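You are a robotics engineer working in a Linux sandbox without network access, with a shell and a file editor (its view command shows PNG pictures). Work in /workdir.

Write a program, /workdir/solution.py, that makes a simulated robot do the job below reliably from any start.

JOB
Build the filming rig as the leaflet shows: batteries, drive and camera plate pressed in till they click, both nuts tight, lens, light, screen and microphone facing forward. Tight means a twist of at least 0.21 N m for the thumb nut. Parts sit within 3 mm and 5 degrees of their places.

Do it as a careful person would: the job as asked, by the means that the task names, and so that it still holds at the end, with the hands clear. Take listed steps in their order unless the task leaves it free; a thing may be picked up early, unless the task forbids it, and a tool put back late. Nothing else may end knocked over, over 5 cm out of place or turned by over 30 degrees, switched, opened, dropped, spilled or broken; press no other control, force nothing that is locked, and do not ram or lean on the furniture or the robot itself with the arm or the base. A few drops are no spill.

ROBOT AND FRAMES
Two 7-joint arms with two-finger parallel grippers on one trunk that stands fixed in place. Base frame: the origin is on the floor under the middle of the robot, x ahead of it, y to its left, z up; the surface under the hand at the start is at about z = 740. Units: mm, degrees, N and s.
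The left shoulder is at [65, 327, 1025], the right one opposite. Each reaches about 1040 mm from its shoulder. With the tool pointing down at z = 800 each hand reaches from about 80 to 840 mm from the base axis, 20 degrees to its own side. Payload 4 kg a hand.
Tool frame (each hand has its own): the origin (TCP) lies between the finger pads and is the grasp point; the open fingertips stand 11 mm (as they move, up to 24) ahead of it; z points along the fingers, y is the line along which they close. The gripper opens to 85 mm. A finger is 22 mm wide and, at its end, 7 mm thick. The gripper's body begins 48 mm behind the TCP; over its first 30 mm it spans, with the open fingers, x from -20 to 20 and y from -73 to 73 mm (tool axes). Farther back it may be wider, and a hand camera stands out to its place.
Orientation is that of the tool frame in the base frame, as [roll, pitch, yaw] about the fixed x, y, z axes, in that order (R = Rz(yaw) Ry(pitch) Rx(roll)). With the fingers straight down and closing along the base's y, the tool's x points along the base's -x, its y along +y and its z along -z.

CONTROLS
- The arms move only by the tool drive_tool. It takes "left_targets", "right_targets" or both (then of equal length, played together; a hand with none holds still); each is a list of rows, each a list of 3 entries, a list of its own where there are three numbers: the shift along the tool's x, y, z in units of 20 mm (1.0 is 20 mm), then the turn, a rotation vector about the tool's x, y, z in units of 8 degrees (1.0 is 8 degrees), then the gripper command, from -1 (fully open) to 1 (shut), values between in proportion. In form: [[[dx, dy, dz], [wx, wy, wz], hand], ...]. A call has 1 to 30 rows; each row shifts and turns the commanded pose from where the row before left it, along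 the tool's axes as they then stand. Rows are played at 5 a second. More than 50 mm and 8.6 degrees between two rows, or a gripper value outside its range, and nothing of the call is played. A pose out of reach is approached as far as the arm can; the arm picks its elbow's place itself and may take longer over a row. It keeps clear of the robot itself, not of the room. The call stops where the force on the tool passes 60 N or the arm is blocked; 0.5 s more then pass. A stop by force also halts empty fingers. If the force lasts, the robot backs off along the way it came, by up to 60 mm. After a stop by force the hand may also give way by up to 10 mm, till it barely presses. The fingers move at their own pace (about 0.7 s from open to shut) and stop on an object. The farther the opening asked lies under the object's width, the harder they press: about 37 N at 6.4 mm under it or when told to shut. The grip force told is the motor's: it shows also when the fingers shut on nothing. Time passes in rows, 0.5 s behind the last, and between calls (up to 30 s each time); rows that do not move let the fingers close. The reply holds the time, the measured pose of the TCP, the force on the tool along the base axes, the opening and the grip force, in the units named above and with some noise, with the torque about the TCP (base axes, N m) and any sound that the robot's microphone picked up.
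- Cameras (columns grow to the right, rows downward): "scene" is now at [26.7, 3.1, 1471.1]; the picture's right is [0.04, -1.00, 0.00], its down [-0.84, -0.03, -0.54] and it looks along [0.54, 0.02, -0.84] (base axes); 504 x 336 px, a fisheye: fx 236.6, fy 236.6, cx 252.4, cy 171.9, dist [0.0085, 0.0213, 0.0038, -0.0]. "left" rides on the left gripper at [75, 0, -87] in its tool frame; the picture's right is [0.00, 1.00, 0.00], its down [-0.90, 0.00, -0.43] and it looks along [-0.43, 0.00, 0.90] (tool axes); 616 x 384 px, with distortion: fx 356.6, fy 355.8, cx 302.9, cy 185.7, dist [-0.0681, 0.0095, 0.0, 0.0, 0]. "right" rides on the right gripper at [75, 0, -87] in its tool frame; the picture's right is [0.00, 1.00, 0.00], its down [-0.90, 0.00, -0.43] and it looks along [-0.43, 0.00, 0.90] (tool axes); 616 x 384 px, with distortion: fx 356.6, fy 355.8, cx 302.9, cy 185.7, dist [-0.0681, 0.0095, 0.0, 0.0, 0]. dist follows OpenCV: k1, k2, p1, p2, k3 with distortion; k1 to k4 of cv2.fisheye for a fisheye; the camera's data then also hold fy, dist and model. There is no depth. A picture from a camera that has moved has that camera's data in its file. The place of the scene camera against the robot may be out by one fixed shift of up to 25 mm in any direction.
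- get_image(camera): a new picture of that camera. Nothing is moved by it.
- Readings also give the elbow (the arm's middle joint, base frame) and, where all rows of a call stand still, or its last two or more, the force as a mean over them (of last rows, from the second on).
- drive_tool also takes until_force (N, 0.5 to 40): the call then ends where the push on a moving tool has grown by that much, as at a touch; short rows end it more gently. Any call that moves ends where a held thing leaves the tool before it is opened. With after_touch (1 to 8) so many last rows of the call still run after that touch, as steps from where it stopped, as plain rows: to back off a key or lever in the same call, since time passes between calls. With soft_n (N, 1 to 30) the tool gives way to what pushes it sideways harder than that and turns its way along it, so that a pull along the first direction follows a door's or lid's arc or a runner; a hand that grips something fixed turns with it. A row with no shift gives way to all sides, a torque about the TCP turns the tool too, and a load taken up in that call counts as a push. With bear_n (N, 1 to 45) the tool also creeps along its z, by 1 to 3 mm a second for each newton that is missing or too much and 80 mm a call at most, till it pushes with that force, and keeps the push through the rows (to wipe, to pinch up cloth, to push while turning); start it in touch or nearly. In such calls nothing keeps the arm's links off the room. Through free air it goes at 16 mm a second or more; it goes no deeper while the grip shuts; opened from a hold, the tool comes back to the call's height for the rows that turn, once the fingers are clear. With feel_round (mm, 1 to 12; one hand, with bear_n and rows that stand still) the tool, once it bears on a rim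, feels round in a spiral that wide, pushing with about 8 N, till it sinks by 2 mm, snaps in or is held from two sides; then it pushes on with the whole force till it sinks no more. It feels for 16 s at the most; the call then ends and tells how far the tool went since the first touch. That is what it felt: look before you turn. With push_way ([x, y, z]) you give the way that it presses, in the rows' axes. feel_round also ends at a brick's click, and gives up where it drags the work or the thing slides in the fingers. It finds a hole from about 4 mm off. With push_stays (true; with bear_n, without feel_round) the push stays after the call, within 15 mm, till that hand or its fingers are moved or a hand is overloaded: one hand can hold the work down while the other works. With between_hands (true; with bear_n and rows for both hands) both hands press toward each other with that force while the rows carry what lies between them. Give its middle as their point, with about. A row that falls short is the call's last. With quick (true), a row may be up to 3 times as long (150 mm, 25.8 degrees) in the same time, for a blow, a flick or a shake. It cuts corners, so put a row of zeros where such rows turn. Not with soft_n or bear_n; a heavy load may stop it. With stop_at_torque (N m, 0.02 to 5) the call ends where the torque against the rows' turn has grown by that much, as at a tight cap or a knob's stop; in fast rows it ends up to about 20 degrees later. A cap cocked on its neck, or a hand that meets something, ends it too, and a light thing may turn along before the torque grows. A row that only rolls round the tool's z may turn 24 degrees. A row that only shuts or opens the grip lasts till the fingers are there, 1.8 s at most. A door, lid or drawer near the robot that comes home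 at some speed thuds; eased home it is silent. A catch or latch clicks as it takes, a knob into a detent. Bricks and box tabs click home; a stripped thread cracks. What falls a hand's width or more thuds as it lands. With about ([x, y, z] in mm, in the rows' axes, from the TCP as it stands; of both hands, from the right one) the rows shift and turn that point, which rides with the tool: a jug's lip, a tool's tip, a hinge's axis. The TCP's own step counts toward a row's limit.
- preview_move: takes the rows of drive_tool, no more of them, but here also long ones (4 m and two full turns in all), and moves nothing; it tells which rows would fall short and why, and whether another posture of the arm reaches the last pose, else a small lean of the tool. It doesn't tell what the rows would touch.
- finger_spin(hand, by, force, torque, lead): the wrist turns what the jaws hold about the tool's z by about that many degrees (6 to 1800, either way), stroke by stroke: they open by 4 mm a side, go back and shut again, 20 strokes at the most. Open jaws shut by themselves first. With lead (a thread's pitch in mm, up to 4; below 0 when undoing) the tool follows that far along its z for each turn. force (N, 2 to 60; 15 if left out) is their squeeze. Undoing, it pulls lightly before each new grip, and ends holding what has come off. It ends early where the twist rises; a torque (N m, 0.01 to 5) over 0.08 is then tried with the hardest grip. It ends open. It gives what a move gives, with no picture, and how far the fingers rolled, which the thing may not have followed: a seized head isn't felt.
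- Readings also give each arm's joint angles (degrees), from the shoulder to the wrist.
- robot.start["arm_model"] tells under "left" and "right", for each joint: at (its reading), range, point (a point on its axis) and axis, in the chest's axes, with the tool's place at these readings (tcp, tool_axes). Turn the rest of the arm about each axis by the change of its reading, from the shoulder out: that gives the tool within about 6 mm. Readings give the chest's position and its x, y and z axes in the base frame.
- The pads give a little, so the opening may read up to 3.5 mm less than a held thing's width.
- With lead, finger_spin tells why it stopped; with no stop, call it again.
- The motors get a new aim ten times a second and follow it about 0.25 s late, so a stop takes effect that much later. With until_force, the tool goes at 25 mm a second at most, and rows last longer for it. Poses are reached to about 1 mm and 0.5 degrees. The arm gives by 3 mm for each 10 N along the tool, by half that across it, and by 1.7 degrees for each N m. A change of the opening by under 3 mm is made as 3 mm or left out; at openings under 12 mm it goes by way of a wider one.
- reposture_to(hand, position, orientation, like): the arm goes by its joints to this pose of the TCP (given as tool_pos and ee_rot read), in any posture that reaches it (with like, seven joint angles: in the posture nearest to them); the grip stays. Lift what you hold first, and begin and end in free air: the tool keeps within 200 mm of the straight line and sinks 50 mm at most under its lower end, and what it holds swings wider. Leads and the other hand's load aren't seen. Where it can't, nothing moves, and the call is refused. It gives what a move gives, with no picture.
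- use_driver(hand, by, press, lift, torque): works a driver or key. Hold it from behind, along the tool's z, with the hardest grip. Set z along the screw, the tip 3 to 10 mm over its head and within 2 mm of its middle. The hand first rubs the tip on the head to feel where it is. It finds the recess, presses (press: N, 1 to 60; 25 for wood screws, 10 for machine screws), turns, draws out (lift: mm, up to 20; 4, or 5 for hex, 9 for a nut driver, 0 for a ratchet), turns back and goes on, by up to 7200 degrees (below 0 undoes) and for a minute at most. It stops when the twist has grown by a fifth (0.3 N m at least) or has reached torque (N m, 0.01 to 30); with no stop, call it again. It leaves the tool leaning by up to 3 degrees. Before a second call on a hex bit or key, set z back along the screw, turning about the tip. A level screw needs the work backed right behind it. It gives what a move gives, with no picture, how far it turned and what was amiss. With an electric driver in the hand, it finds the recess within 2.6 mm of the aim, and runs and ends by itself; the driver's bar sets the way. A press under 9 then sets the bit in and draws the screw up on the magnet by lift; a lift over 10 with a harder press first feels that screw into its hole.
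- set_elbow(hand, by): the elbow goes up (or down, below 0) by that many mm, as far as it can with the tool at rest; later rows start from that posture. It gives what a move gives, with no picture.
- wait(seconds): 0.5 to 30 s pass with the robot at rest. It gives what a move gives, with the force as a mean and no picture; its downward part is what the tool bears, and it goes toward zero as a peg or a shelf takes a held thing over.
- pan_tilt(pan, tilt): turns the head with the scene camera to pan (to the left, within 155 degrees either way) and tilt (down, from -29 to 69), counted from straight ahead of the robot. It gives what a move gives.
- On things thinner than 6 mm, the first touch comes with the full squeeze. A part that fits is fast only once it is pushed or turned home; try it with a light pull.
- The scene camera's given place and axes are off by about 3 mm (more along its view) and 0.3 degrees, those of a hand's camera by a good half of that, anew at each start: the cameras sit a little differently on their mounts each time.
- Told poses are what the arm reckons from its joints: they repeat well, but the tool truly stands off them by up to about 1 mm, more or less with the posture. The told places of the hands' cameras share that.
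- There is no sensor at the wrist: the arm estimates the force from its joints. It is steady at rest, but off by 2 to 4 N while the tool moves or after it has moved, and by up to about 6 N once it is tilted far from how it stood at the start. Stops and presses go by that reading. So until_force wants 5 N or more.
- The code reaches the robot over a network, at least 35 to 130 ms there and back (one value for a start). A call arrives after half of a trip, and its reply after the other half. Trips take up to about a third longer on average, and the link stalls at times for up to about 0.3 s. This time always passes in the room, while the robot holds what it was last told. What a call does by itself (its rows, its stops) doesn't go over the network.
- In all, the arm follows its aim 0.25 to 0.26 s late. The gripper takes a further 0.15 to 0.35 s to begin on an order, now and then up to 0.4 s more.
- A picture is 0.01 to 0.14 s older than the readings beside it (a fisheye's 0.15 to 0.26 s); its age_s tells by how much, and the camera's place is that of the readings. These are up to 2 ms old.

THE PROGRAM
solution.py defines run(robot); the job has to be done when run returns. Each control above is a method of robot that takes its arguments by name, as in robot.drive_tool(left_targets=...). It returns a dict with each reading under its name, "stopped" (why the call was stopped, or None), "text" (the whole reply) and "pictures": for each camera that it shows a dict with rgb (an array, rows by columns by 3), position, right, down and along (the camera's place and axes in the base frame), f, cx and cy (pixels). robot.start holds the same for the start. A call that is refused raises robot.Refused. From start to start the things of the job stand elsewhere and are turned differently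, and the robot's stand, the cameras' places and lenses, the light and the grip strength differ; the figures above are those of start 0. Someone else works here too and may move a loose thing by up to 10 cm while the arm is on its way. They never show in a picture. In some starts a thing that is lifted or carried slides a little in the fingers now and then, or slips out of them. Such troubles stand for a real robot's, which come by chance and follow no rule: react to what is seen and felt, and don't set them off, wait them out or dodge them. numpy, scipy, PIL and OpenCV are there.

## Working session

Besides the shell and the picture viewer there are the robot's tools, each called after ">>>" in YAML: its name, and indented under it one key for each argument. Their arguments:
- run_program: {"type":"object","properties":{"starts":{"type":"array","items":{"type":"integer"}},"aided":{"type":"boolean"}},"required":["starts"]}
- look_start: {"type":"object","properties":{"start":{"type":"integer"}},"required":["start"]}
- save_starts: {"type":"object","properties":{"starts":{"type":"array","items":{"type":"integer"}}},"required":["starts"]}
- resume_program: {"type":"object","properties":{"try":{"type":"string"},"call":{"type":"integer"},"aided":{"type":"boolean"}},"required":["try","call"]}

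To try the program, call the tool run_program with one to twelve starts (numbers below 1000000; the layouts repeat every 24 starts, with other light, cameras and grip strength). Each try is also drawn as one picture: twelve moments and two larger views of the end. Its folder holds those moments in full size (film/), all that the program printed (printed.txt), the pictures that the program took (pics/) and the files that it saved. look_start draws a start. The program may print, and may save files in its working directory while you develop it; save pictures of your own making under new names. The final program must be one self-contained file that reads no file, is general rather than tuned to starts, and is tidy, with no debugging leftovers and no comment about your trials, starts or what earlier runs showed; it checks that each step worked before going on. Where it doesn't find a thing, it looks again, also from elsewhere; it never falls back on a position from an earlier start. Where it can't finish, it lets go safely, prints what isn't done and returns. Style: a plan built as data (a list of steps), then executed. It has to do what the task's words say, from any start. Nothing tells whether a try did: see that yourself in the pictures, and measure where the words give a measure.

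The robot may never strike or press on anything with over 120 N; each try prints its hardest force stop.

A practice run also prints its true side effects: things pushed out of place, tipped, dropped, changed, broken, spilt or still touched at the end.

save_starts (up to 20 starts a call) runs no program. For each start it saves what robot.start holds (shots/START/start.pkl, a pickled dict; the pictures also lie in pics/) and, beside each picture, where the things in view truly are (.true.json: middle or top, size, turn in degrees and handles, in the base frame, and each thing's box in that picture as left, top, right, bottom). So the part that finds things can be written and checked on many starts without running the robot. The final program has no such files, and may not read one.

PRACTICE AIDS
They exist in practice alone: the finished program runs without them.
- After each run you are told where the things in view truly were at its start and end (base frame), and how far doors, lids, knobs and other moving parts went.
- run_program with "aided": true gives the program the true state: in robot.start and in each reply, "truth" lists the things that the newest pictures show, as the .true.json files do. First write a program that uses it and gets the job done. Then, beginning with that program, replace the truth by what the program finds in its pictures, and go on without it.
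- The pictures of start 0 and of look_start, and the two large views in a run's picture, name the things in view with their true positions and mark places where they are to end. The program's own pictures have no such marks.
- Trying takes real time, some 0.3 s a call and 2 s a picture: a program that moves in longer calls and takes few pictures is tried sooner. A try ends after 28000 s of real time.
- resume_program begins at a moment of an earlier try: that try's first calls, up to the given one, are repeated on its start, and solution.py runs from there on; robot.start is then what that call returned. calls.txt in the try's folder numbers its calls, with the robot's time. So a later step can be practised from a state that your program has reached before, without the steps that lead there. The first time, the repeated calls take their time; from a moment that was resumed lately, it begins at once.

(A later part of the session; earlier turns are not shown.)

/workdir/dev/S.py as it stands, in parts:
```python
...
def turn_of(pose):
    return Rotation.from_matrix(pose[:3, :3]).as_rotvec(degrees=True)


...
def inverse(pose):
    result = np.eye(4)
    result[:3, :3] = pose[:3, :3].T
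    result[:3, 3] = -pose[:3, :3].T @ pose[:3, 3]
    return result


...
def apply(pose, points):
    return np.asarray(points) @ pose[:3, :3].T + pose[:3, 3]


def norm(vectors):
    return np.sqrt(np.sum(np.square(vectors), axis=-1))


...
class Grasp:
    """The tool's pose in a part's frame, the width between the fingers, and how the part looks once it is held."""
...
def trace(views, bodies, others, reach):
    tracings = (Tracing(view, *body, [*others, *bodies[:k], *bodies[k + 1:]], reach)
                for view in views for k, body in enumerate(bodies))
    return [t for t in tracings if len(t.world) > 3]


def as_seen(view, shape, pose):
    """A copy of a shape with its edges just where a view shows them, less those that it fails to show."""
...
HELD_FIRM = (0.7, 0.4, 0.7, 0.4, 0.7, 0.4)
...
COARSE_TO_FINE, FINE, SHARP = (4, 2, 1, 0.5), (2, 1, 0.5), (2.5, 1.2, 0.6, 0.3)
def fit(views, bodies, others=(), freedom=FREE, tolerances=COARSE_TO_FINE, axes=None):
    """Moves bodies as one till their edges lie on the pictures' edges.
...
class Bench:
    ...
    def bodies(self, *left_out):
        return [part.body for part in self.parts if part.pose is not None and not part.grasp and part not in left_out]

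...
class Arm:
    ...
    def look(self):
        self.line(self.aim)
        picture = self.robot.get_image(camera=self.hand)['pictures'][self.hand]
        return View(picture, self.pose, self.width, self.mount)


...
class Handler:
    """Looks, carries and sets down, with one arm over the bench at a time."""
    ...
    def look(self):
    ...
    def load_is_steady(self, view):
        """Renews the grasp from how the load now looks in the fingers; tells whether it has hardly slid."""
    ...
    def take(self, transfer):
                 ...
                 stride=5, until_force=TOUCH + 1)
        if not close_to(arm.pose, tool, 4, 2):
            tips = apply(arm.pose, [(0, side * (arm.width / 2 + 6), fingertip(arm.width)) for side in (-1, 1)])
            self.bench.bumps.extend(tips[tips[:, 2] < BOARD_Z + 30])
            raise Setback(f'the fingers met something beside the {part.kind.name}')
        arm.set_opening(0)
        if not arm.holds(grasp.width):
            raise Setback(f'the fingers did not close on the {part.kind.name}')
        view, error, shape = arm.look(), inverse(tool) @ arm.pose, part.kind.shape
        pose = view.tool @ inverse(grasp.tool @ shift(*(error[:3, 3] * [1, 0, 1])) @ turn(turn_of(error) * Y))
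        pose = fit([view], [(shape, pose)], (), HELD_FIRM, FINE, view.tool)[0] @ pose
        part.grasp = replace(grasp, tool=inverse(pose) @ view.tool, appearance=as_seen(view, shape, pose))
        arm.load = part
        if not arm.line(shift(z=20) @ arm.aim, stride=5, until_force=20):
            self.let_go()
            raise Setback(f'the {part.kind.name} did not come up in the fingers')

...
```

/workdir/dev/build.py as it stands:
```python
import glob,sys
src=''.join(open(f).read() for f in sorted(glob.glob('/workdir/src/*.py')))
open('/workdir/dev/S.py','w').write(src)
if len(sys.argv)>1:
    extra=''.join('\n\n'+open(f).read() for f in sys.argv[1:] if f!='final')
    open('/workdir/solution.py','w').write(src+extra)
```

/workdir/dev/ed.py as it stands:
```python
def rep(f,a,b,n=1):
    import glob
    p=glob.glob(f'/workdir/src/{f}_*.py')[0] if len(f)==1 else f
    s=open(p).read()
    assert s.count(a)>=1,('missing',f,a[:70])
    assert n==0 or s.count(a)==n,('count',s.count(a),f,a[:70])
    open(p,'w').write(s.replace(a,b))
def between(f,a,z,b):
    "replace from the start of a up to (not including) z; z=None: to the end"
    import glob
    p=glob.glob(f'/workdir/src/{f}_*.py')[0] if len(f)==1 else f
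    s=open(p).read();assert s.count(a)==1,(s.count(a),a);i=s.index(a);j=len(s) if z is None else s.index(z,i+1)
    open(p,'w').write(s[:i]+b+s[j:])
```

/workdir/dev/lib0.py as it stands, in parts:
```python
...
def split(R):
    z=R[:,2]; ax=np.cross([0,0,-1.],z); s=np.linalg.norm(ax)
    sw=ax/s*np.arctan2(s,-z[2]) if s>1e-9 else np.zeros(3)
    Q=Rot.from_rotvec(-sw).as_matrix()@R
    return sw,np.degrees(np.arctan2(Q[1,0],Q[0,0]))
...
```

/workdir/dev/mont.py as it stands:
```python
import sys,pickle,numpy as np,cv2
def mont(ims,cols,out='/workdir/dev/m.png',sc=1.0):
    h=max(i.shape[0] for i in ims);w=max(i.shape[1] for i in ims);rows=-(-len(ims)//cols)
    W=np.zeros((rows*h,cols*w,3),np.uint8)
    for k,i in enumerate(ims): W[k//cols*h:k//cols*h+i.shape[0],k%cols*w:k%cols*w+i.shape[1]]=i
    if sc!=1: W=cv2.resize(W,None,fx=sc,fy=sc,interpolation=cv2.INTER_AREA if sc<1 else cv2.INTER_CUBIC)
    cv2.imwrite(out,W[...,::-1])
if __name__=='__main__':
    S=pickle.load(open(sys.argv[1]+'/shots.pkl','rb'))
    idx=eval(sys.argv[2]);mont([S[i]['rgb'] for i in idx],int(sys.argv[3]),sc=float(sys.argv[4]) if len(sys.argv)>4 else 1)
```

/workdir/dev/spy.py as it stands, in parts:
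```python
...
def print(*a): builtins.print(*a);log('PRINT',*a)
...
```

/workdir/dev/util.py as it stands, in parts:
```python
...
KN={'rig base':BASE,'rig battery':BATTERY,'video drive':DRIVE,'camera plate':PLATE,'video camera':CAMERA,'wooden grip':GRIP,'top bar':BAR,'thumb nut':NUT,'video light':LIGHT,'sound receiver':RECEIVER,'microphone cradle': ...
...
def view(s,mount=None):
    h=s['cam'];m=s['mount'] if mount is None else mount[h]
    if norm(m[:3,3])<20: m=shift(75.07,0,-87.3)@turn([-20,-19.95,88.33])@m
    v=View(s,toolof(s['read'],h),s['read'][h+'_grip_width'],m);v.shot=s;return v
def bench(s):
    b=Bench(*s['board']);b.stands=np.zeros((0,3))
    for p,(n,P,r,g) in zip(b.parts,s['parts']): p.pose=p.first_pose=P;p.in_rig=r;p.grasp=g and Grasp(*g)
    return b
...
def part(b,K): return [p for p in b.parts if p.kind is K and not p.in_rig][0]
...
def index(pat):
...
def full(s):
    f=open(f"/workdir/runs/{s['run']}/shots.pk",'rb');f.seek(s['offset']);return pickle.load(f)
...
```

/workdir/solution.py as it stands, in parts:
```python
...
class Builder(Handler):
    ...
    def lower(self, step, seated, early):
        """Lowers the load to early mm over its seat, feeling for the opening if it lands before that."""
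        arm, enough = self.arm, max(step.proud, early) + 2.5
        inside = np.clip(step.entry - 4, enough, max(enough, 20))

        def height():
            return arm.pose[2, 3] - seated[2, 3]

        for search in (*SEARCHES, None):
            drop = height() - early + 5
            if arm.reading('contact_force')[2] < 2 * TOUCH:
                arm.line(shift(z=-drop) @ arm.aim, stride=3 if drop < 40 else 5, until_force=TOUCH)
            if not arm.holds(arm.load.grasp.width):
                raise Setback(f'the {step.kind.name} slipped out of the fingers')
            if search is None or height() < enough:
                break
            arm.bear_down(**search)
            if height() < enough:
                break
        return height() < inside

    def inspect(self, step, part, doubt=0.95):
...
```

View /workdir/dev/m.png

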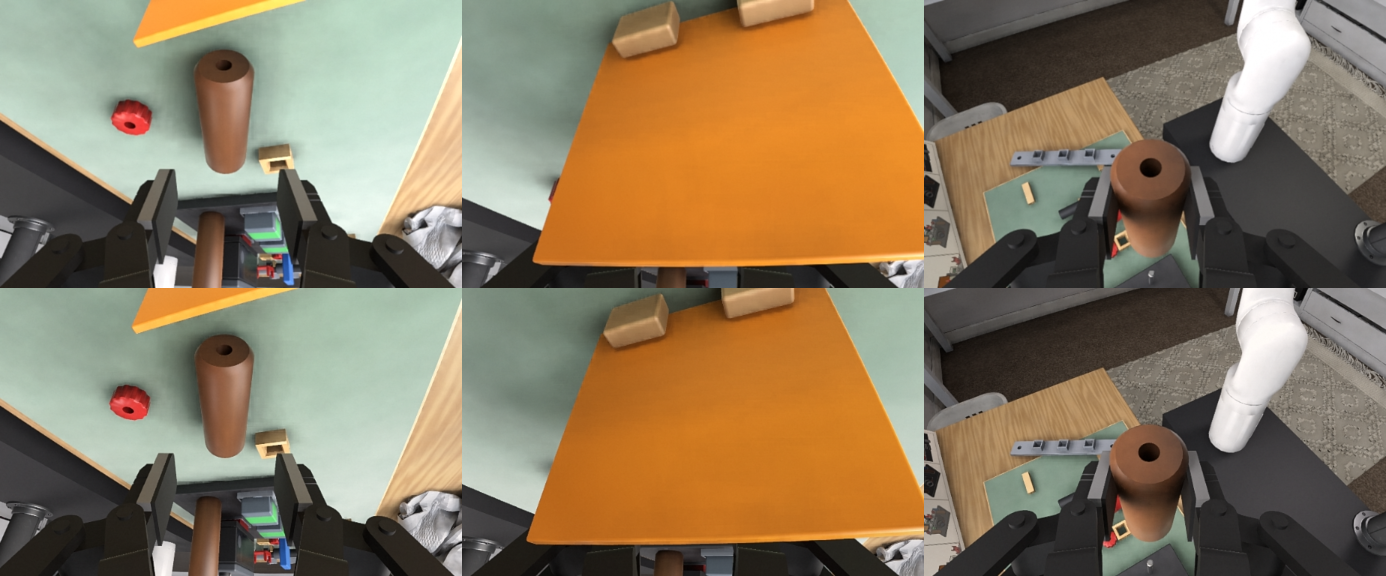

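```bash
cd /workdir; cat src/d_sight.py
```

```text
# ------------------------------------------------------------------------------- sight

def ramp(values, low, high):
    return np.clip((values - low) / (high - low), 0, 1)


def colour_maps(rgb, fingers):
    """How well each pixel matches each colour. The reference is the green board, told by the grey fingers' cast."""
    logs = np.log(rgb.astype(np.float32) + 8)
    red, blue, light = logs[..., 0] - logs[..., 1], logs[..., 2] - logs[..., 1], logs.mean(axis=2)
    cast = np.median(red[fingers])
    board = (red + 1.4 * blue < -0.17) & (np.abs(red - cast + 0.17) < 0.09) & (light > 4.4)
    reference = 0.8 * cast - 0.155, -0.55 * cast - 0.085, 5.1
    if board.mean() > 0.02:
        reference = [np.median(channel[board]) for channel in (red, blue, light)]
    red, blue, light = red - reference[0] - 0.19, blue - reference[1] - 0.12, light - reference[2]
    glare = ramp(rgb[..., 1], 205, 240) * ramp(rgb[..., 0], 242, 230)
    muted = ramp(red - blue, 0.24, 0.14) * ramp(blue - red, 0.42, 0.3) * ramp(red, -0.42, -0.32)
    plain = muted * np.maximum(ramp(red + blue - 0.09 * glare, -0.25, -0.17), ramp(light, -0.85, -1.15))
    green = ramp(red + blue, -0.45, -0.6) * ramp(red, -0.22, -0.32)
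    warm = ramp(red - blue, 0.12, 0.24) * ramp(red, 0.55, 0.42) * ramp(blue, -0.6, -0.48)
    brown = warm * ramp(red - 0.1 * light, 0.17, 0.24)
    yellow = ramp(-blue - 1.7 * red, 0.1, 0.2) * ramp(blue, -0.2, -0.3) * ramp(red, -0.14, -0.07) * ramp(light, -0.2, 0)
    orange = np.maximum(ramp(red - blue, 0.62, 0.85) * ramp(blue, -0.35, -0.5), yellow)
    return {'plain': plain, 'grey': plain, 'dark': plain * ramp(light, 0.15, -0.15),
            'white': muted * ramp(red, -0.16, -0.11) * ramp(light, -0.8, -0.4),
            'green': green, 'cell': np.maximum(plain, green),
            'red': ramp(red + 2 * blue, 0.05, 0.25) * ramp(red, 0.15, 0.3), 'brown': brown,
            'gloss': np.maximum(brown, ramp(red + blue, -0.08, -0.02) * ramp(red - blue, 0.04, 0.12)),
            'orange': orange, 'wood': warm * ramp(light, -0.8, -0.5),
            'blue': ramp(blue - red, 0.35, 0.55) * ramp(blue, 0.08, 0.2),
            'board': ramp(np.hypot(red + 0.19, blue + 0.12), 0.1, 0.06) * ramp(light, -1.1, -0.8)}


class View:
    """A hand camera's picture, with the camera's and the hand's pose."""

    def __init__(self, picture, tool, opening, mount):
        self.camera = tool @ mount
        self.focal = np.array([picture['f'], picture.get('fy', picture['f'])])
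        self.centre = np.array([picture['cx'], picture['cy']])
        self.k1, self.k2 = picture.get('dist', (0, 0))[:2]
        self.rgb = np.asarray(picture['rgb'], np.uint8)
        self.size = np.array(self.rgb.shape[1::-1])
        self.smooth = cv2.GaussianBlur(self.rgb.astype(np.float32), (0, 0), 0.7)
        self.tool, self.blockers = tool, [(hand_shape(round(opening), True), tool)]

    @property
    def eye(self):
        return self.camera[:3, 3]

    @cached_property
    def colours(self):
        maps = colour_maps(self.smooth, self.cover(self.blockers[:1]))
        return {name: np.uint8(255 * match) for name, match in maps.items()}

    def project(self, points):
        """The pixels of the points, and which of them lie in the picture."""
        local = apply(inverse(self.camera), points)
        flat = local[..., :2] / np.maximum(local[..., 2:], 1.0)
        r2 = np.minimum(np.sum(flat * flat, axis=-1, keepdims=True), 3.0)
        pixels = flat * (1 + r2 * (self.k1 + r2 * self.k2)) * self.focal + self.centre
        return pixels, np.all((pixels > 3) & (pixels < self.size - 4), axis=-1) & (local[..., 2] > 20)

    def unhidden(self, points, others):
        """Which points neither the hand nor the other bodies cover. A body is a (shape, pose) pair."""
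        clear = np.ones(len(points), bool)
        rays = unit(points - self.eye)
        for shape, pose in [*self.blockers, *others]:
            to_middle = apply(pose, shape.middle) - self.eye
            near = clear & (to_middle @ to_middle - (rays @ to_middle) ** 2 < shape.radius ** 2)
            if near.any():
                back = inverse(pose)
                clear[near] = ~shape.hides(apply(back, points[near]), apply(back, self.eye))
        return clear

    def cover(self, bodies):
        """The mask of the pixels on which these bodies are seen."""
        mask = np.zeros(self.rgb.shape[:2], np.uint8)
        for shape, pose in bodies:
            for corners in shape.hulls:
                pixels, inside = self.project(apply(pose, corners))
                if inside.any() or self.project(apply(pose, corners.mean(axis=0)))[1]:
                    cv2.fillConvexPoly(mask, cv2.convexHull(np.int32(np.clip(pixels.round(), -3000, 3000))), 1)
        return cv2.dilate(mask, np.ones((5, 5))) > 0

    def layers(self, image, origin, cells, step):
        """Yields the image as it falls on each level of a grid, indexed by x and y."""
        lens = np.array([[self.focal[0], 0, self.centre[0]], [0, self.focal[1], self.centre[1]], [0, 0, 1]])
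        straight = cv2.undistort(cv2.blur(image, (3, 3)), lens, np.array([self.k1, self.k2, 0, 0]))
        back, flags = inverse(self.camera), cv2.INTER_LINEAR | cv2.WARP_INVERSE_MAP
        for level in range(cells[2]):
            corner = apply(back, origin + Z * level * step)
            plane = lens @ np.column_stack([back[:3, 1] * step, back[:3, 0] * step, corner])
            yield cv2.warpPerspective(straight, plane, (cells[1], cells[0]), flags=flags)

    def edges_near(self, pixels, normals, reach, tint):
        """Along each normal: where the colour changes fastest, how fast, and how much the tint fades there."""
        steps = np.arange(-np.ceil(reach) - 2, np.ceil(reach) + 2.1, 0.5)
        lines = np.float32(pixels[:, None] + steps[:, None] * normals[:, None])
        aside = np.float32(normals[:, None, ::-1] * [1.2, -1.2])
        profile = sum(cv2.remap(self.smooth, lines + k * aside, None, cv2.INTER_CUBIC, borderMode=cv2.BORDER_REPLICATE)
                      for k in (-1, 0, 1)) / 3
        tinted = cv2.remap(self.colours[tint], lines, None, cv2.INTER_LINEAR, borderMode=cv2.BORDER_REPLICATE) / 255
        slope = norm(profile[:, 4:-2] - profile[:, 2:-4])
        before, here, after = slope[:, :-2], slope[:, 1:-1], slope[:, 2:]
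        peak = (here > before) & (here >= after) & (here > 2.5)
        fine = 0.25 * (after - before) / np.maximum(2 * here - before - after, 1e-6)
        return steps[4:-4] + peak * fine, peak * here, np.maximum(tinted[:, :-8] - tinted[:, 8:], 0)


class Tracing:
    """A model's outline in one view, with the picture's edges that lie near it."""

    def __init__(self, view, shape, pose, others, reach):
        points, along, outward, rim, index = shape.outline(apply(inverse(pose), view.eye))
        world = apply(pose, points)
        pixels, keep = view.project(world)
        keep[keep] = view.unhidden(world[keep], others)
        slopes = (view.project(world[:, None] + 0.1 * np.eye(3))[0] - pixels[:, None]) * 10
        tangents, outward = (np.einsum('nji,nj->ni', slopes, v @ pose[:3, :3].T) for v in (along, outward))
        scale = view.focal[0] / norm(world - view.eye)
        length = np.minimum(norm(tangents) / scale, 1)
        normals = unit(tangents[:, ::-1] * [1, -1])
        normals[np.sum(normals * outward, axis=1) < 0] *= -1
        keep &= length > 0.15
        self.view, self.world, self.rim, self.index = view, world[keep], rim[keep], index[keep]
        self.scale, self.weight = scale[keep], length[keep] * np.where(self.rim, 1.0, 0.5)
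        self.slope = np.einsum('ni,nji->nj', normals[keep], slopes[keep])
        if keep.any():
            reach = max(3, reach * self.scale.max())
            self.offsets, strengths, fade = view.edges_near(pixels[keep], normals[keep], reach, shape.tint)
            outermost = (fade + 0.1) / (fade.max(axis=1, keepdims=True) + 0.1)
            self.strengths = strengths * np.where(self.rim[:, None], outermost, 1 - 0.5 * fade) ** 2

    def match(self, move, tolerance):
        """For each outline point after a small move: pixels to the likeliest edge, and trust in it."""
        gaps = self.offsets - np.sum((apply(move, self.world) - self.world) * self.slope, axis=1)[:, None]
        sigma = np.maximum(tolerance * self.scale, 0.7)[:, None]
        nearness = np.exp(-0.5 * (gaps / sigma) ** 2)
        best = np.arange(len(gaps)), np.argmax(np.sqrt(self.strengths) * nearness, axis=1)
        return gaps[best], nearness[best] * self.strengths[best] / (self.strengths[best] + 8.0)


def trace(views, bodies, others, reach):
    tracings = (Tracing(view, *body, [*others, *bodies[:k], *bodies[k + 1:]], reach)
                for view in views for k, body in enumerate(bodies))
    return [t for t in tracings if len(t.world) > 3]


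def as_seen(view, shape, pose):
    """A copy of a shape with its edges just where a view shows them, less those that it fails to show."""
    seen, kept = copy.copy(shape), np.ones(len(shape.edges[0]), bool)
    points = shape.edges[0].copy()
    for tracing in trace([view], [(shape, pose)], (), 3):
        gaps, trust = tracing.match(np.eye(4), 1.2)
        points[tracing.index] += (gaps / norm(tracing.slope) ** 2)[:, None] * tracing.slope @ pose[:3, :3]
        kept[tracing.index] = trust > 0.3
    seen.edges = [column[kept] for column in (points, *shape.edges[1:])]
    return seen


def nudge(step, pivot):
    return shift(*(pivot + step[:3])) @ turn(step[3:]) @ shift(*-pivot)


def leverage(slope, arms):
    """Pixels per mm of shift and per degree of turn."""
    return np.hstack([slope, np.radians(np.cross(arms, slope))])


# How far a fit may stray from its first guess, along and about three axes.
FREE = (30, 30, 30, 30, 30, 30)
UPRIGHT = (30, 30, 30, 0.001, 0.001, 30)
STANDING = (30, 30, 0.3, 0.001, 0.001, 30)
LEVEL = (30, 30, 0.001, 0.001, 0.001, 30)
HELD_FIRM = (0.7, 0.4, 0.7, 0.4, 0.7, 0.4)
HELD_SLIDING = (30, 0.4, 30, 0.4, 30, 0.4)
SETTLED = (1.5, 1.5, 1.0, 1.0, 1.0, 2.0)

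# How far an edge may be off, round by round.
COARSE_TO_FINE, FINE, SHARP = (4, 2, 1, 0.5), (2, 1, 0.5), (2.5, 1.2, 0.6, 0.3)


def fit(views, bodies, others=(), freedom=FREE, tolerances=COARSE_TO_FINE, axes=None):
    """Moves bodies as one till their edges lie on the pictures' edges.

    Returns that move and the share of their outline that the pictures bear out.
    """
    if axes is None:
        axes = shift(*apply(bodies[0][1], bodies[0][0].middle))
    pivot, to_world = axes[:3, 3], np.kron(np.eye(2), axes[:3, :3])
    stiffness = to_world @ np.diag(1 / np.square(np.array(freedom, float))) @ to_world.T
    whole, strayed, support = np.eye(4), np.zeros(6), 0.0
    for tolerance in tolerances:
        tracings = trace(views, [(shape, whole @ pose) for shape, pose in bodies], others, 2.5 * tolerance)
        if not tracings:
            return whole, 0.0
        weight = np.concatenate([t.weight for t in tracings])
        rows = np.vstack([leverage(t.slope, t.world - pivot) for t in tracings])
        move = np.eye(4)
        for _ in range(4):
            gaps, trust = np.hstack([t.match(move, tolerance) for t in tracings])
            weighted = rows.T * (weight * trust / (1 + tolerance) ** 2)
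            step = np.linalg.solve(weighted @ rows + stiffness + 0.02 * np.eye(6),
                                   weighted @ gaps - stiffness @ strayed)
            move, strayed = nudge(step, pivot) @ move, strayed + step
        whole, support = move @ whole, weight @ trust / weight.sum()
    return whole, support


def calibrate(views, shape, pose):
    """The camera's true pose on the hand, from views of a standing body from several sides."""
    mount, strayed = inverse(views[0].tool) @ views[0].camera, np.zeros(12)
    stiffness = np.diag(1 / np.square([30, 30, 0.01, 0.01, 0.01, 30, 1.0, 1.0, 1.0, 0.2, 0.2, 0.2]))
    for tolerance in (4, 3, 2, 1.5, 1, 0.7, 0.5, 0.3, 0.3):
        pivot, matrix, pull = apply(pose, shape.middle), stiffness.copy(), -stiffness @ strayed
        for t in trace(views, [(shape, pose)], (), 2.5 * tolerance):
            axes = t.view.camera[:3, :3]
            rows = np.hstack([leverage(t.slope, t.world - pivot),
                              -leverage(t.slope @ axes, (t.world - t.view.eye) @ axes)])
            gaps, trust = t.match(np.eye(4), tolerance)
            matrix += rows.T * (trust * t.weight) @ rows
            pull += rows.T @ (trust * t.weight * gaps)
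        step = np.linalg.solve(matrix, pull)
        pose, mount = nudge(step[:6], pivot) @ pose, mount @ shift(*step[6:9]) @ turn(step[9:])
        strayed += step
        for view in views:
            view.camera = view.tool @ mount
    return mount


def skin_pixels(view, shape, pose, others):
    """Which skin points a view shows, their (rows, columns), and how squarely each faces the camera."""
    world = apply(pose, shape.skin + 0.4 * shape.skin_normals)
    pixels, seen = view.project(world)
    squareness = np.sum(unit(view.eye - world) @ pose[:3, :3] * shape.skin_normals, axis=1)
    seen &= squareness > 0.2
    seen[seen] = view.unhidden(world[seen], [(shape, pose), *others])
    return seen, pixels[seen, ::-1].round().astype(int).T, squareness[seen]


def likeness(views, shape, pose, others=()):
    """How well the pictures' colours agree with the model's, from 0 to 1."""
    matches = {}
    for view in views:
        seen, pixels, _ = skin_pixels(view, shape, pose, others)
        for colour in set(shape.skin_colours[seen]) - {'metal', 'panel'}:
            rows, columns = pixels[:, shape.skin_colours[seen] == colour]
            matches.setdefault(colour, []).extend(view.colours[colour][rows, columns] / 255)
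    if not matches:
        return 0.0
    return np.average([np.mean(m) for m in matches.values()], weights=[min(len(m), 12) for m in matches.values()])


def panel_vote(view, kind, pose, others):
    """Positive if a view shows a part's screen or lamp where this pose has it, negative if it shows none there."""
    shape = kind.shape
    seen, (rows, columns), squareness = skin_pixels(view, shape, pose, others)
    light = np.log(view.smooth[rows, columns, 0] + 8)
    body, panel = (shape.skin_colours[seen] == colour for colour in (shape.solids[0].colour, 'panel'))
    body &= (shape.skin_normals[seen] + Y) @ pose[2, :3] < 0.5
    if min(panel.sum(), body.sum()) < 4:
        return 0.0
    contrast = np.percentile((light[panel] - np.median(light[body])) / kind.panel, 65)
    return np.sum(squareness[panel] ** 2) * np.clip(contrast - 0.5, -0.5, 0.5)


def scored(views, shape, pose, others, **options):
    """Fits one body. Returns how well its edges and colours agree with the pictures, and its pose."""
    move, support = fit(views, [(shape, pose)], others, **options)
    return support * likeness(views, shape, move @ pose, others), move @ pose


def highest(results):
    return max(results, key=lambda result: result[0], default=(0.0, None))
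```

```bash
cd /workdir; cat src/g_plan.py; sed -n '/^def hand_shape/,$p' src/b_shapes.py
```

```text
# ---------------------------------------------------------------------- grasp planning

STEEPEST_LEAN = 95.0
PICK_PLAY, PLACE_PLAY = (16, 9), (9,)


@dataclass
class Reach:
    """A tool pose at which the fingers open or shut, and how wide they may open there."""
    cost: float = np.inf
    tool: np.ndarray = None
    opening: float = None


@dataclass
class Target:
    """Poses, each with a cost, at any of which a part may be.

    The tool comes straight down from rise above, leans no more than lean, and is then to roll clockwise by roll.
    """
    poses: list
    costs: list
    rise: float = 30.0
    lean: float = STEEPEST_LEAN
    plays: tuple = PLACE_PLAY
    roll: float = 0.0


@dataclass
class Transfer:
    """A way to take a part such that the same hand can put it at a target."""
    cost: float = np.inf
    part: Part = None
    hand: str = None
    grasp: Grasp = None
    pick: Reach = None


def cheapest(options):
    return min(options, key=lambda option: option.cost)


class Planner:
    """Chooses the hand, the grasp and the tool poses for moving one part."""

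    def __init__(self, bench, part):
        self.bench, self.part, self.kind = bench, part, part.kind
        others = (apply(pose, shape.points) for shape, pose in bench.bodies(part))
        self.obstacles = np.vstack([bench.stands, *bench.bumps, *others])

    def crowding(self, tool, width, opening):
        """What it costs that the hand comes near things at a tool pose and on the way up from it."""
        shut, spread = hand_shape(round(width)), hand_shape(round(opening))
        corners = apply(tool, np.vstack([*shut.hulls[:2], *spread.hulls]))
        floor = self.bench.headroom(corners, 4)
        if floor < 0.3 or corners[:, 0].min() < 110:
            return np.inf
        near = self.obstacles[np.all((self.obstacles > corners.min(axis=0) - 12)
                                     & (self.obstacles < corners.max(axis=0) + 12), axis=1)]
        gap = min(shape.distance(apply(inverse(tool), near - height * Z)).min(initial=12)
                  for shape, height in ((shut, 0), (spread, 0), (spread, 30), (spread, 70)))
        if gap < 0.5:
            return np.inf
        behind_board = apply(inverse(self.bench.board), corners[corners[:, 2] < 1080])[:, 0].max() - self.bench.half[0]
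        return 40 * np.exp(-gap / 2.5) + 15 * np.exp(-floor) + (max(behind_board, 0) / 9) ** 2

    def candidates(self, target, grasp):
        """The (cost, tool pose) pairs that bring the part to a target, the most upright first."""
        tools = (np.array(target.poses)[:, None] @ self.kind.interchanges @ grasp.tool).reshape(-1, 4, 4)
        leans = np.degrees(np.arccos(np.clip(-tools[:, 2, 2], -1, 1)))
        costs = np.repeat(target.costs, len(self.kind.interchanges)) + leans ** 2 / 60 + leans / 4
        costs += 60 * np.maximum(-tools[:, 2, 0] - 0.2, 0)
        return [(costs[k], tools[k]) for k in np.argsort(costs) if leans[k] < target.lean]

    def reach(self, hand, target, grasp, limit=np.inf):
        """The cheapest way, under a limit, for a hand to have the part at a target in this grasp."""
        best = Reach(limit)
        for cost, tool in self.candidates(target, grasp):
            if cost >= best.cost:
                break
            cost += max(strain(hand, tool), strain(hand, shift(z=target.rise) @ tool))
            cost += 1.5 * norm((raised(hand, tool, target.rise + 80) - tool)[:2, 3])
            cost += target.roll and max(target.roll - spare_roll(hand, posture(hand, tool)), 0) / 5
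            for rank, play in enumerate(target.plays):
                if cost + 12 * rank < best.cost:
                    opening = min(max(grasp.width + play, 15), WIDE_OPEN)
                    total = cost + 12 * rank + self.crowding(tool, grasp.width, opening)
                    best = cheapest([best, Reach(total, tool, opening)])
        return best if best.tool is not None else Reach()

    def transfer(self, start, target, grasps=None):
        """The cheapest way to take the part at one pose and put it at a target."""
        source, best, promising = Target([start], [0], plays=PICK_PLAY), Transfer(), []
        for grasp in grasps or self.kind.grasps:
            picks = self.candidates(source, grasp)
            places = picks and self.candidates(target, grasp)
            if places:
                promising.append((grasp.cost + picks[0][0] + places[0][0], grasp))
        for least, grasp in sorted(promising, key=lambda pair: pair[0]):
            if least >= best.cost:
                break
            for hand in SIDES:
                pick = self.reach(hand, source, grasp, best.cost - grasp.cost)
                if pick.tool is not None:
                    place = self.reach(hand, target, grasp, best.cost - grasp.cost - pick.cost)
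                    best = cheapest([best, Transfer(grasp.cost + pick.cost + place.cost, self.part, hand, grasp, pick)])
        return best

    def free_spots(self):
        """A few (cost, place) pairs on the board that have room and that both hands reach, if they can."""
        bench, room = self.bench, norm((self.kind.shape.high - self.kind.shape.low)[:2]) / 2
        grid = itertools.product(spaced(bench.half[0] - 35, 25), spaced(bench.half[1] - 35, 25), [0])
        rated, spots = [], []
        for spot in apply(bench.board, list(grid)):
            clear = min(norm(self.obstacles[:, :2] - spot[:2]).min(), 15 - bench.off_board(spot)) - min(room, 60)
            easier, harder = sorted(strain(hand, shift(*(spot + 90 * Z)) @ pointing_down(0)) for hand in SIDES)
            rated.append((min(easier, 80) + min(harder, 10) + 30 * np.exp(-clear / 20), spot))
        for cost, spot in sorted(rated, key=lambda pair: pair[0]):
            if len(spots) < 6 and all(norm(spot - other) > 70 for _, other in spots):
                spots.append((cost, spot))
        return spots

    def any_spot(self, hand):
        """An upright tool pose that holds the part just over a free spot, however it is turned."""
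        depth = max(apply(inverse(self.part.grasp.tool), self.kind.shape.corners)[:, 2].max(), fingertip(0)) + 2
        tools = [(cost, placed(spot + depth * Z, pointing_down(heading(spot - shoulder(hand)))))
                 for cost, spot in self.free_spots()]
        return min(tools, key=lambda pair: pair[0] + strain(hand, pair[1]))[1]

    def way_out(self):
        """The short level shift that takes the part farthest from other things and from the board's edge."""
        part, shape = self.part, self.kind.shape
        middle = apply(part.pose, shape.middle)
        near = self.obstacles[norm((self.obstacles - middle)[:, :2]) < shape.radius + 90]

        def room(way):
            gaps = [shape.distance(apply(inverse(part.pose), near - share * way)).min(initial=30)
                    for share in (0.25, 0.5, 1)]
            overhead = norm((near[near[:, 2] > BOARD_Z + 50] - middle - way)[:, :2]).min(initial=90)
            return 2 * min(gaps) + gaps[-1] + overhead / 2 - max(self.bench.off_board(middle + way), -60)

        return max((45 * turn(angle * Z)[:3, 0] for angle in range(0, 360, 15)), key=room)

    def has_room(self, pose):
        shape = self.kind.shape
        near = self.obstacles[norm(self.obstacles - apply(pose, shape.middle)) < shape.radius + 70]
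        gap = min(shape.distance(apply(inverse(pose), near - height * Z)).min(initial=9) for height in (0, 20, 40, 60))
        return gap > 6 and self.bench.off_board(apply(pose, shape.corners)).max() < 0

    def stopover(self, seat=None):
        """Where to set the part down, each pose with what it would cost to take it from there to a seat."""
        kind, poses, costs = self.kind, [], []
        if kind is FILTER:
            poses, costs = [self.part.first_pose], [0]
        grasps = [grasp for grasp in kind.grasps
                  if seat and any(self.reach(hand, seat, grasp).cost < np.inf for hand in SIDES)]
        firm = [rest for rest in kind.rests[kind is FILTER:] if np.abs(rest[2, :3]).max() > 0.998
                or np.max((rest @ kind.equivalents)[:, 2, :3] @ self.part.pose[2, :3]) > 0.99]
        for (cost, spot), rest, yaw in itertools.product(self.free_spots(), firm, range(0, 360, 45)):
            lying = turn(yaw * Z) @ rest @ shift(*-kind.shape.middle)
            pose = shift(*(spot - apply(lying, kind.shape.corners)[:, 2].min() * Z)) @ lying
            repeated = any(among(pose @ kind.interchanges, other) for other in poses[-8:])
            if not repeated and self.has_room(pose):
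                onward = self.transfer(pose, seat, grasps).cost if grasps else np.inf
                poses.append(pose)
                costs.append(cost + min(onward, 250 + 3 * kind.tilt(pose) + random.uniform(0, 60)))
        if not poses:
            raise Setback(f'there is no room to set the {kind.name} down')
        return Target(poses, costs)
def hand_shape(opening, fingers_only=False):
    tip, inner = fingertip(opening), opening / 2
    links, solids = ((22, 0, 7, 38, 0), (18, 7, 13, 36, 5), (27, 2, 21, 44, 34), (30, 2, 31, 62, 41)), []
    for width, near, far, low, high in links:
        for side in (-1, 1):
            across = tuple(sorted((side * (inner + near), side * (inner + far))))
            solids.append(box(width, across, (tip - low, tip - high), 'dark'))
    solids.append(box(40, 2 * max(64, inner + 32), (-95, -48), 'dark'))
    if not fingers_only:
        solids += [post(0, 0, (-330, -78), 92, 'dark'), box((-66, 94), 36, (-118, -74), 'dark'),
                   box((0, 76), 96, (-175, -125), 'white')]
    return Shape('plain', 40.0, solids)
```

```bash
cd /workdir/dev; cat > e1.py <<'EOF'
from ed import *
rep('d', '''def as_seen(view, shape, pose):
    """A copy of a shape with its edges just where a view shows them, less those that it fails to show."""''', '''def as_seen(view, shape, pose, others):
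    """A copy of a shape with its edges just where a view shows them, less those that it should show and doesn't."""''')
rep('d', "for tracing in trace([view], [(shape, pose)], (), 3):", "for tracing in trace([view], [(shape, pose)], others, 3):")
rep('h', '''        view, error, shape = arm.look(), inverse(tool) @ arm.pose, part.kind.shape
''', '''        view, error, shape, others = arm.look(), inverse(tool) @ arm.pose, part.kind.shape, self.bench.bodies(part)
''')
rep('h', '''        pose = fit([view], [(shape, pose)], (), HELD_FIRM, FINE, view.tool)[0] @ pose
        part.grasp = replace(grasp, tool=inverse(pose) @ view.tool, appearance=as_seen(view, shape, pose))
''', '''        pose = fit([view], [(shape, pose)], others, HELD_FIRM, FINE, view.tool)[0] @ pose
        part.grasp = replace(grasp, tool=inverse(pose) @ view.tool, appearance=as_seen(view, shape, pose, others))
''')
EOF
python3 e1.py; python3 build.py
cat > t.py <<'EOF'
from util import *
import types
# every grip picture followed by a held picture: slide estimate with and without occluders
n=0;diff=0
for pat in ('026_*','023_*'):
  runs={}
  for s in index(pat): runs.setdefault(s['run'],[]).append(s)
  for run,I in runs.items():
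    for s,t in zip(I,I[1:]):
        if not s['where'].endswith('take>look') or not any(q[3] for q in t['parts']): continue
        k=[i for i,q in enumerate(t['parts']) if q[3]][0]
        b=bench(s);p=b.parts[k];g=Grasp(*t['parts'][k][3])
        if g.blind: continue
        v=view(full(s));pose=p.pose;sh=p.kind.shape;others=b.bodies(p);n+=1
        a0,a1=(sum(len(x.world) for x in trace([v],[(sh,pose)],o,3)) for o in ((),others))
        if a1>0.97*a0: continue
        out=[]
        for o in ((),others):
            P=fit([v],[(sh,pose)],o,HELD_FIRM,FINE,v.tool)[0]@pose
            p.grasp=Grasp(inverse(P)@v.tool,g.width,0,as_seen(v,sh,P,o));w=view(full(t));p.pose=w.tool@inverse(p.grasp.tool);w.blockers.append(p.body)
            H=types.SimpleNamespace(arm=types.SimpleNamespace(load=p));before=p.pose;st=Handler.load_is_steady(H,w)
            m=apply(p.pose,sh.middle);T=[x for x in t['truth'] if KN.get(x['name']) is p.kind]
            e=min((norm(m-x['centre']) for x in T),default=-1)
            out.append(f"{st} turn {norm(turn_of(inverse(before)@p.pose)):.1f} err {e:.1f}")
        p.pose=pose;print(run,s['n'],p.kind.name,a0,a1,out,flush=True)
print(n)
EOF
timeout 560 python3 t.py
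```

```text
026_start178 328 wooden grip 98 0 ['False turn 33.8 err 23.9', 'True turn 0.6 err 2.5']
026_start202 330 wooden grip 98 0 ['False turn 22.6 err 13.5', 'True turn 0.9 err 2.5']
026_start202 484 wooden grip 99 90 ['True turn 0.0 err 0.8', 'True turn 0.0 err 0.8']
023_start133 354 drive 32 26 ['False turn 0.3 err 25.4', 'False turn 3.2 err 1.5']
023_start134 301 drive 53 47 ['True turn 0.2 err 1.2', 'False turn 5.5 err 2.2']
023_start136 290 drive 50 44 ['True turn 0.2 err 2.6', 'True turn 1.0 err 1.8']
023_start136 383 drive 56 50 ['False turn 1.4 err 20.8', 'False turn 2.3 err 14.1']
023_start138 115 battery 143 130 ['True turn 0.2 err 1.4', 'True turn 0.1 err 1.3']
023_start139 295 drive 32 24 ['True turn 0.1 err 1.2', 'True turn 0.1 err 1.2']
023_start142 282 drive 53 47 ['False turn 3.4 err 4.6', 'True turn 0.2 err 1.8']
297
```

```bash
cd /workdir/dev; python3 - <<'EOF'
import glob,re,numpy as np
R=[]
for f in sorted(glob.glob('/workdir/runs/02[0136]_*/log.txt')+glob.glob('/workdir/runs/01[68]_*/log.txt')):
    step='';L=open(f).read().split('\n')
    for i,l in enumerate(L):
        if ' STEP ' in l: step=l.split('STEP ')[1]
        m=re.search(r'lower True \S+ \[(.*)\]',l)
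        if m:
            v=np.array(m.group(1).split(),float);nxt=next((x for x in L[i+1:] if ' STEP ' in x or 'PRINT' in x or 'END' in x),'')
            R.append((round(np.hypot(*v[:2]),1),f.split('/')[-2],l.split()[0],step,nxt[:110] if 'PRINT' in nxt else 'ok'))
R.sort(reverse=True);print(len(R))
for r in R[:14]: print(r)
EOF
```

```text
959
(np.float64(26.9), '026_start202', '350', 'slide the right grip on', '363 732s PRINT slide the right grip on: the wooden grip is not seen in its place')
(np.float64(26.9), '020_start104', '1556', 'stand the receiver in its shoe', '1571 2742s PRINT stand the receiver in its shoe: the receiver is not seen in its place')
(np.float64(21.1), '026_start178', '345', 'slide the right grip on', '357 729s PRINT slide the right grip on: the wooden grip is not seen in its place')
(np.float64(5.9), '026_start171', '825', 'lay the microphone in its cradle', '844 1399s PRINT The rig is built.')
(np.float64(5.9), '016_start79', '763', 'lay the microphone in its cradle', '772 1709s PRINT lay the microphone in its cradle: the microphone is not seen in its place')
(np.float64(5.2), '016_start73', '627', 'lay the microphone in its cradle', '636 1374s PRINT lay the microphone in its cradle: the microphone is not seen in its place')
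(np.float64(5.0), '016_start75', '657', 'lay the microphone in its cradle', 'ok')
(np.float64(4.8), '020_start105', '820', 'lay the microphone in its cradle', 'ok')
(np.float64(4.6), '016_start94', '669', 'lay the microphone in its cradle', 'ok')
(np.float64(4.2), '020_start102', '589', 'stand the receiver in its shoe', 'ok')
(np.float64(3.4), '023_start139', '894', 'lay the microphone in its cradle', '914 1858s PRINT The rig is built.')
(np.float64(3.4), '020_start107', '1225', 'slide the filter into the light', 'ok')
(np.float64(3.2), '018_start86', '568', 'stand the receiver in its shoe', 'ok')
(np.float64(2.9), '021_start115', '852', 'lay the microphone in its cradle', '872 1818s PRINT The rig is built.')
```

```bash
cd /workdir/dev; cat > e1.py <<'EOF'
from ed import *
rep('i', '''        return height() < inside
''', '''        return height() < inside and norm((arm.pose - seated)[:2, 3]) < 10
''')
EOF
python3 e1.py; python3 build.py spy.py; ls /tmp/b*.pkl | head -30 | tr '\n' ' '; timeout 500 python3 -u mock.py 50 2>&1 | tail -8; python3 build.py final; awk 'length>120' ../solution.py; python3 -m pyflakes ../solution.py 2>&1 | head; diff ../final_v2.txt ../solution.py; cp ../solution.py ../final_v3.txt
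```

```text
/tmp/b24.pkl /tmp/b26.pkl /tmp/b31.pkl /tmp/b34.pkl /tmp/b49.pkl /tmp/b50.pkl /tmp/b51.pkl /tmp/b52.pkl /tmp/b53.pkl /tmp/b54.pkl /tmp/b56.pkl /tmp/b57.pkl /tmp/b60.pkl /tmp/b62.pkl /tmp/b63.pkl /tmp/b70.pkl ok
python3.13: No module named pyflakes
404c404,407
<         """Of the poses that look like pose, the one that stands like the last one, or has toppled away from it."""
---
>         """Of the poses that look like pose, the one that stands like the last one, or has toppled away from it.
> 
>         A nearly square sheet that stands on edge is taken to be upright.
>         """
407c410,411
<         return max((pose @ same for same in self.symmetries), key=lambda way: round(way[:3, 2] @ top, 3))
---
>         righting = [flip for flip in self.flips if self.ends_alike and self.tilt(pose @ flip) < 35]
>         return max((pose @ same for same in righting or self.symmetries), key=lambda way: round(way[:3, 2] @ top, 3))
721,722c725,726
< def as_seen(view, shape, pose):
<     """A copy of a shape with its edges just where a view shows them, less those that it fails to show."""
---
> def as_seen(view, shape, pose, others):
>     """A copy of a shape with its edges just where a view shows them, less those that it should show and doesn't."""
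725c729
<     for tracing in trace([view], [(shape, pose)], (), 3):
---
>     for tracing in trace([view], [(shape, pose)], others, 3):
1638c1642
<         view, error, shape = arm.look(), inverse(tool) @ arm.pose, part.kind.shape
---
>         view, error, shape, others = arm.look(), inverse(tool) @ arm.pose, part.kind.shape, self.bench.bodies(part)
1640,1641c1644,1645
<         pose = fit([view], [(shape, pose)], (), HELD_FIRM, FINE, view.tool)[0] @ pose
<         part.grasp = replace(grasp, tool=inverse(pose) @ view.tool, appearance=as_seen(view, shape, pose))
---
>         pose = fit([view], [(shape, pose)], others, HELD_FIRM, FINE, view.tool)[0] @ pose
>         part.grasp = replace(grasp, tool=inverse(pose) @ view.tool, appearance=as_seen(view, shape, pose, others))
1860c1864
<         return height() < inside
---
>         return height() < inside and norm((arm.pose - seated)[:2, 3]) < 10
```

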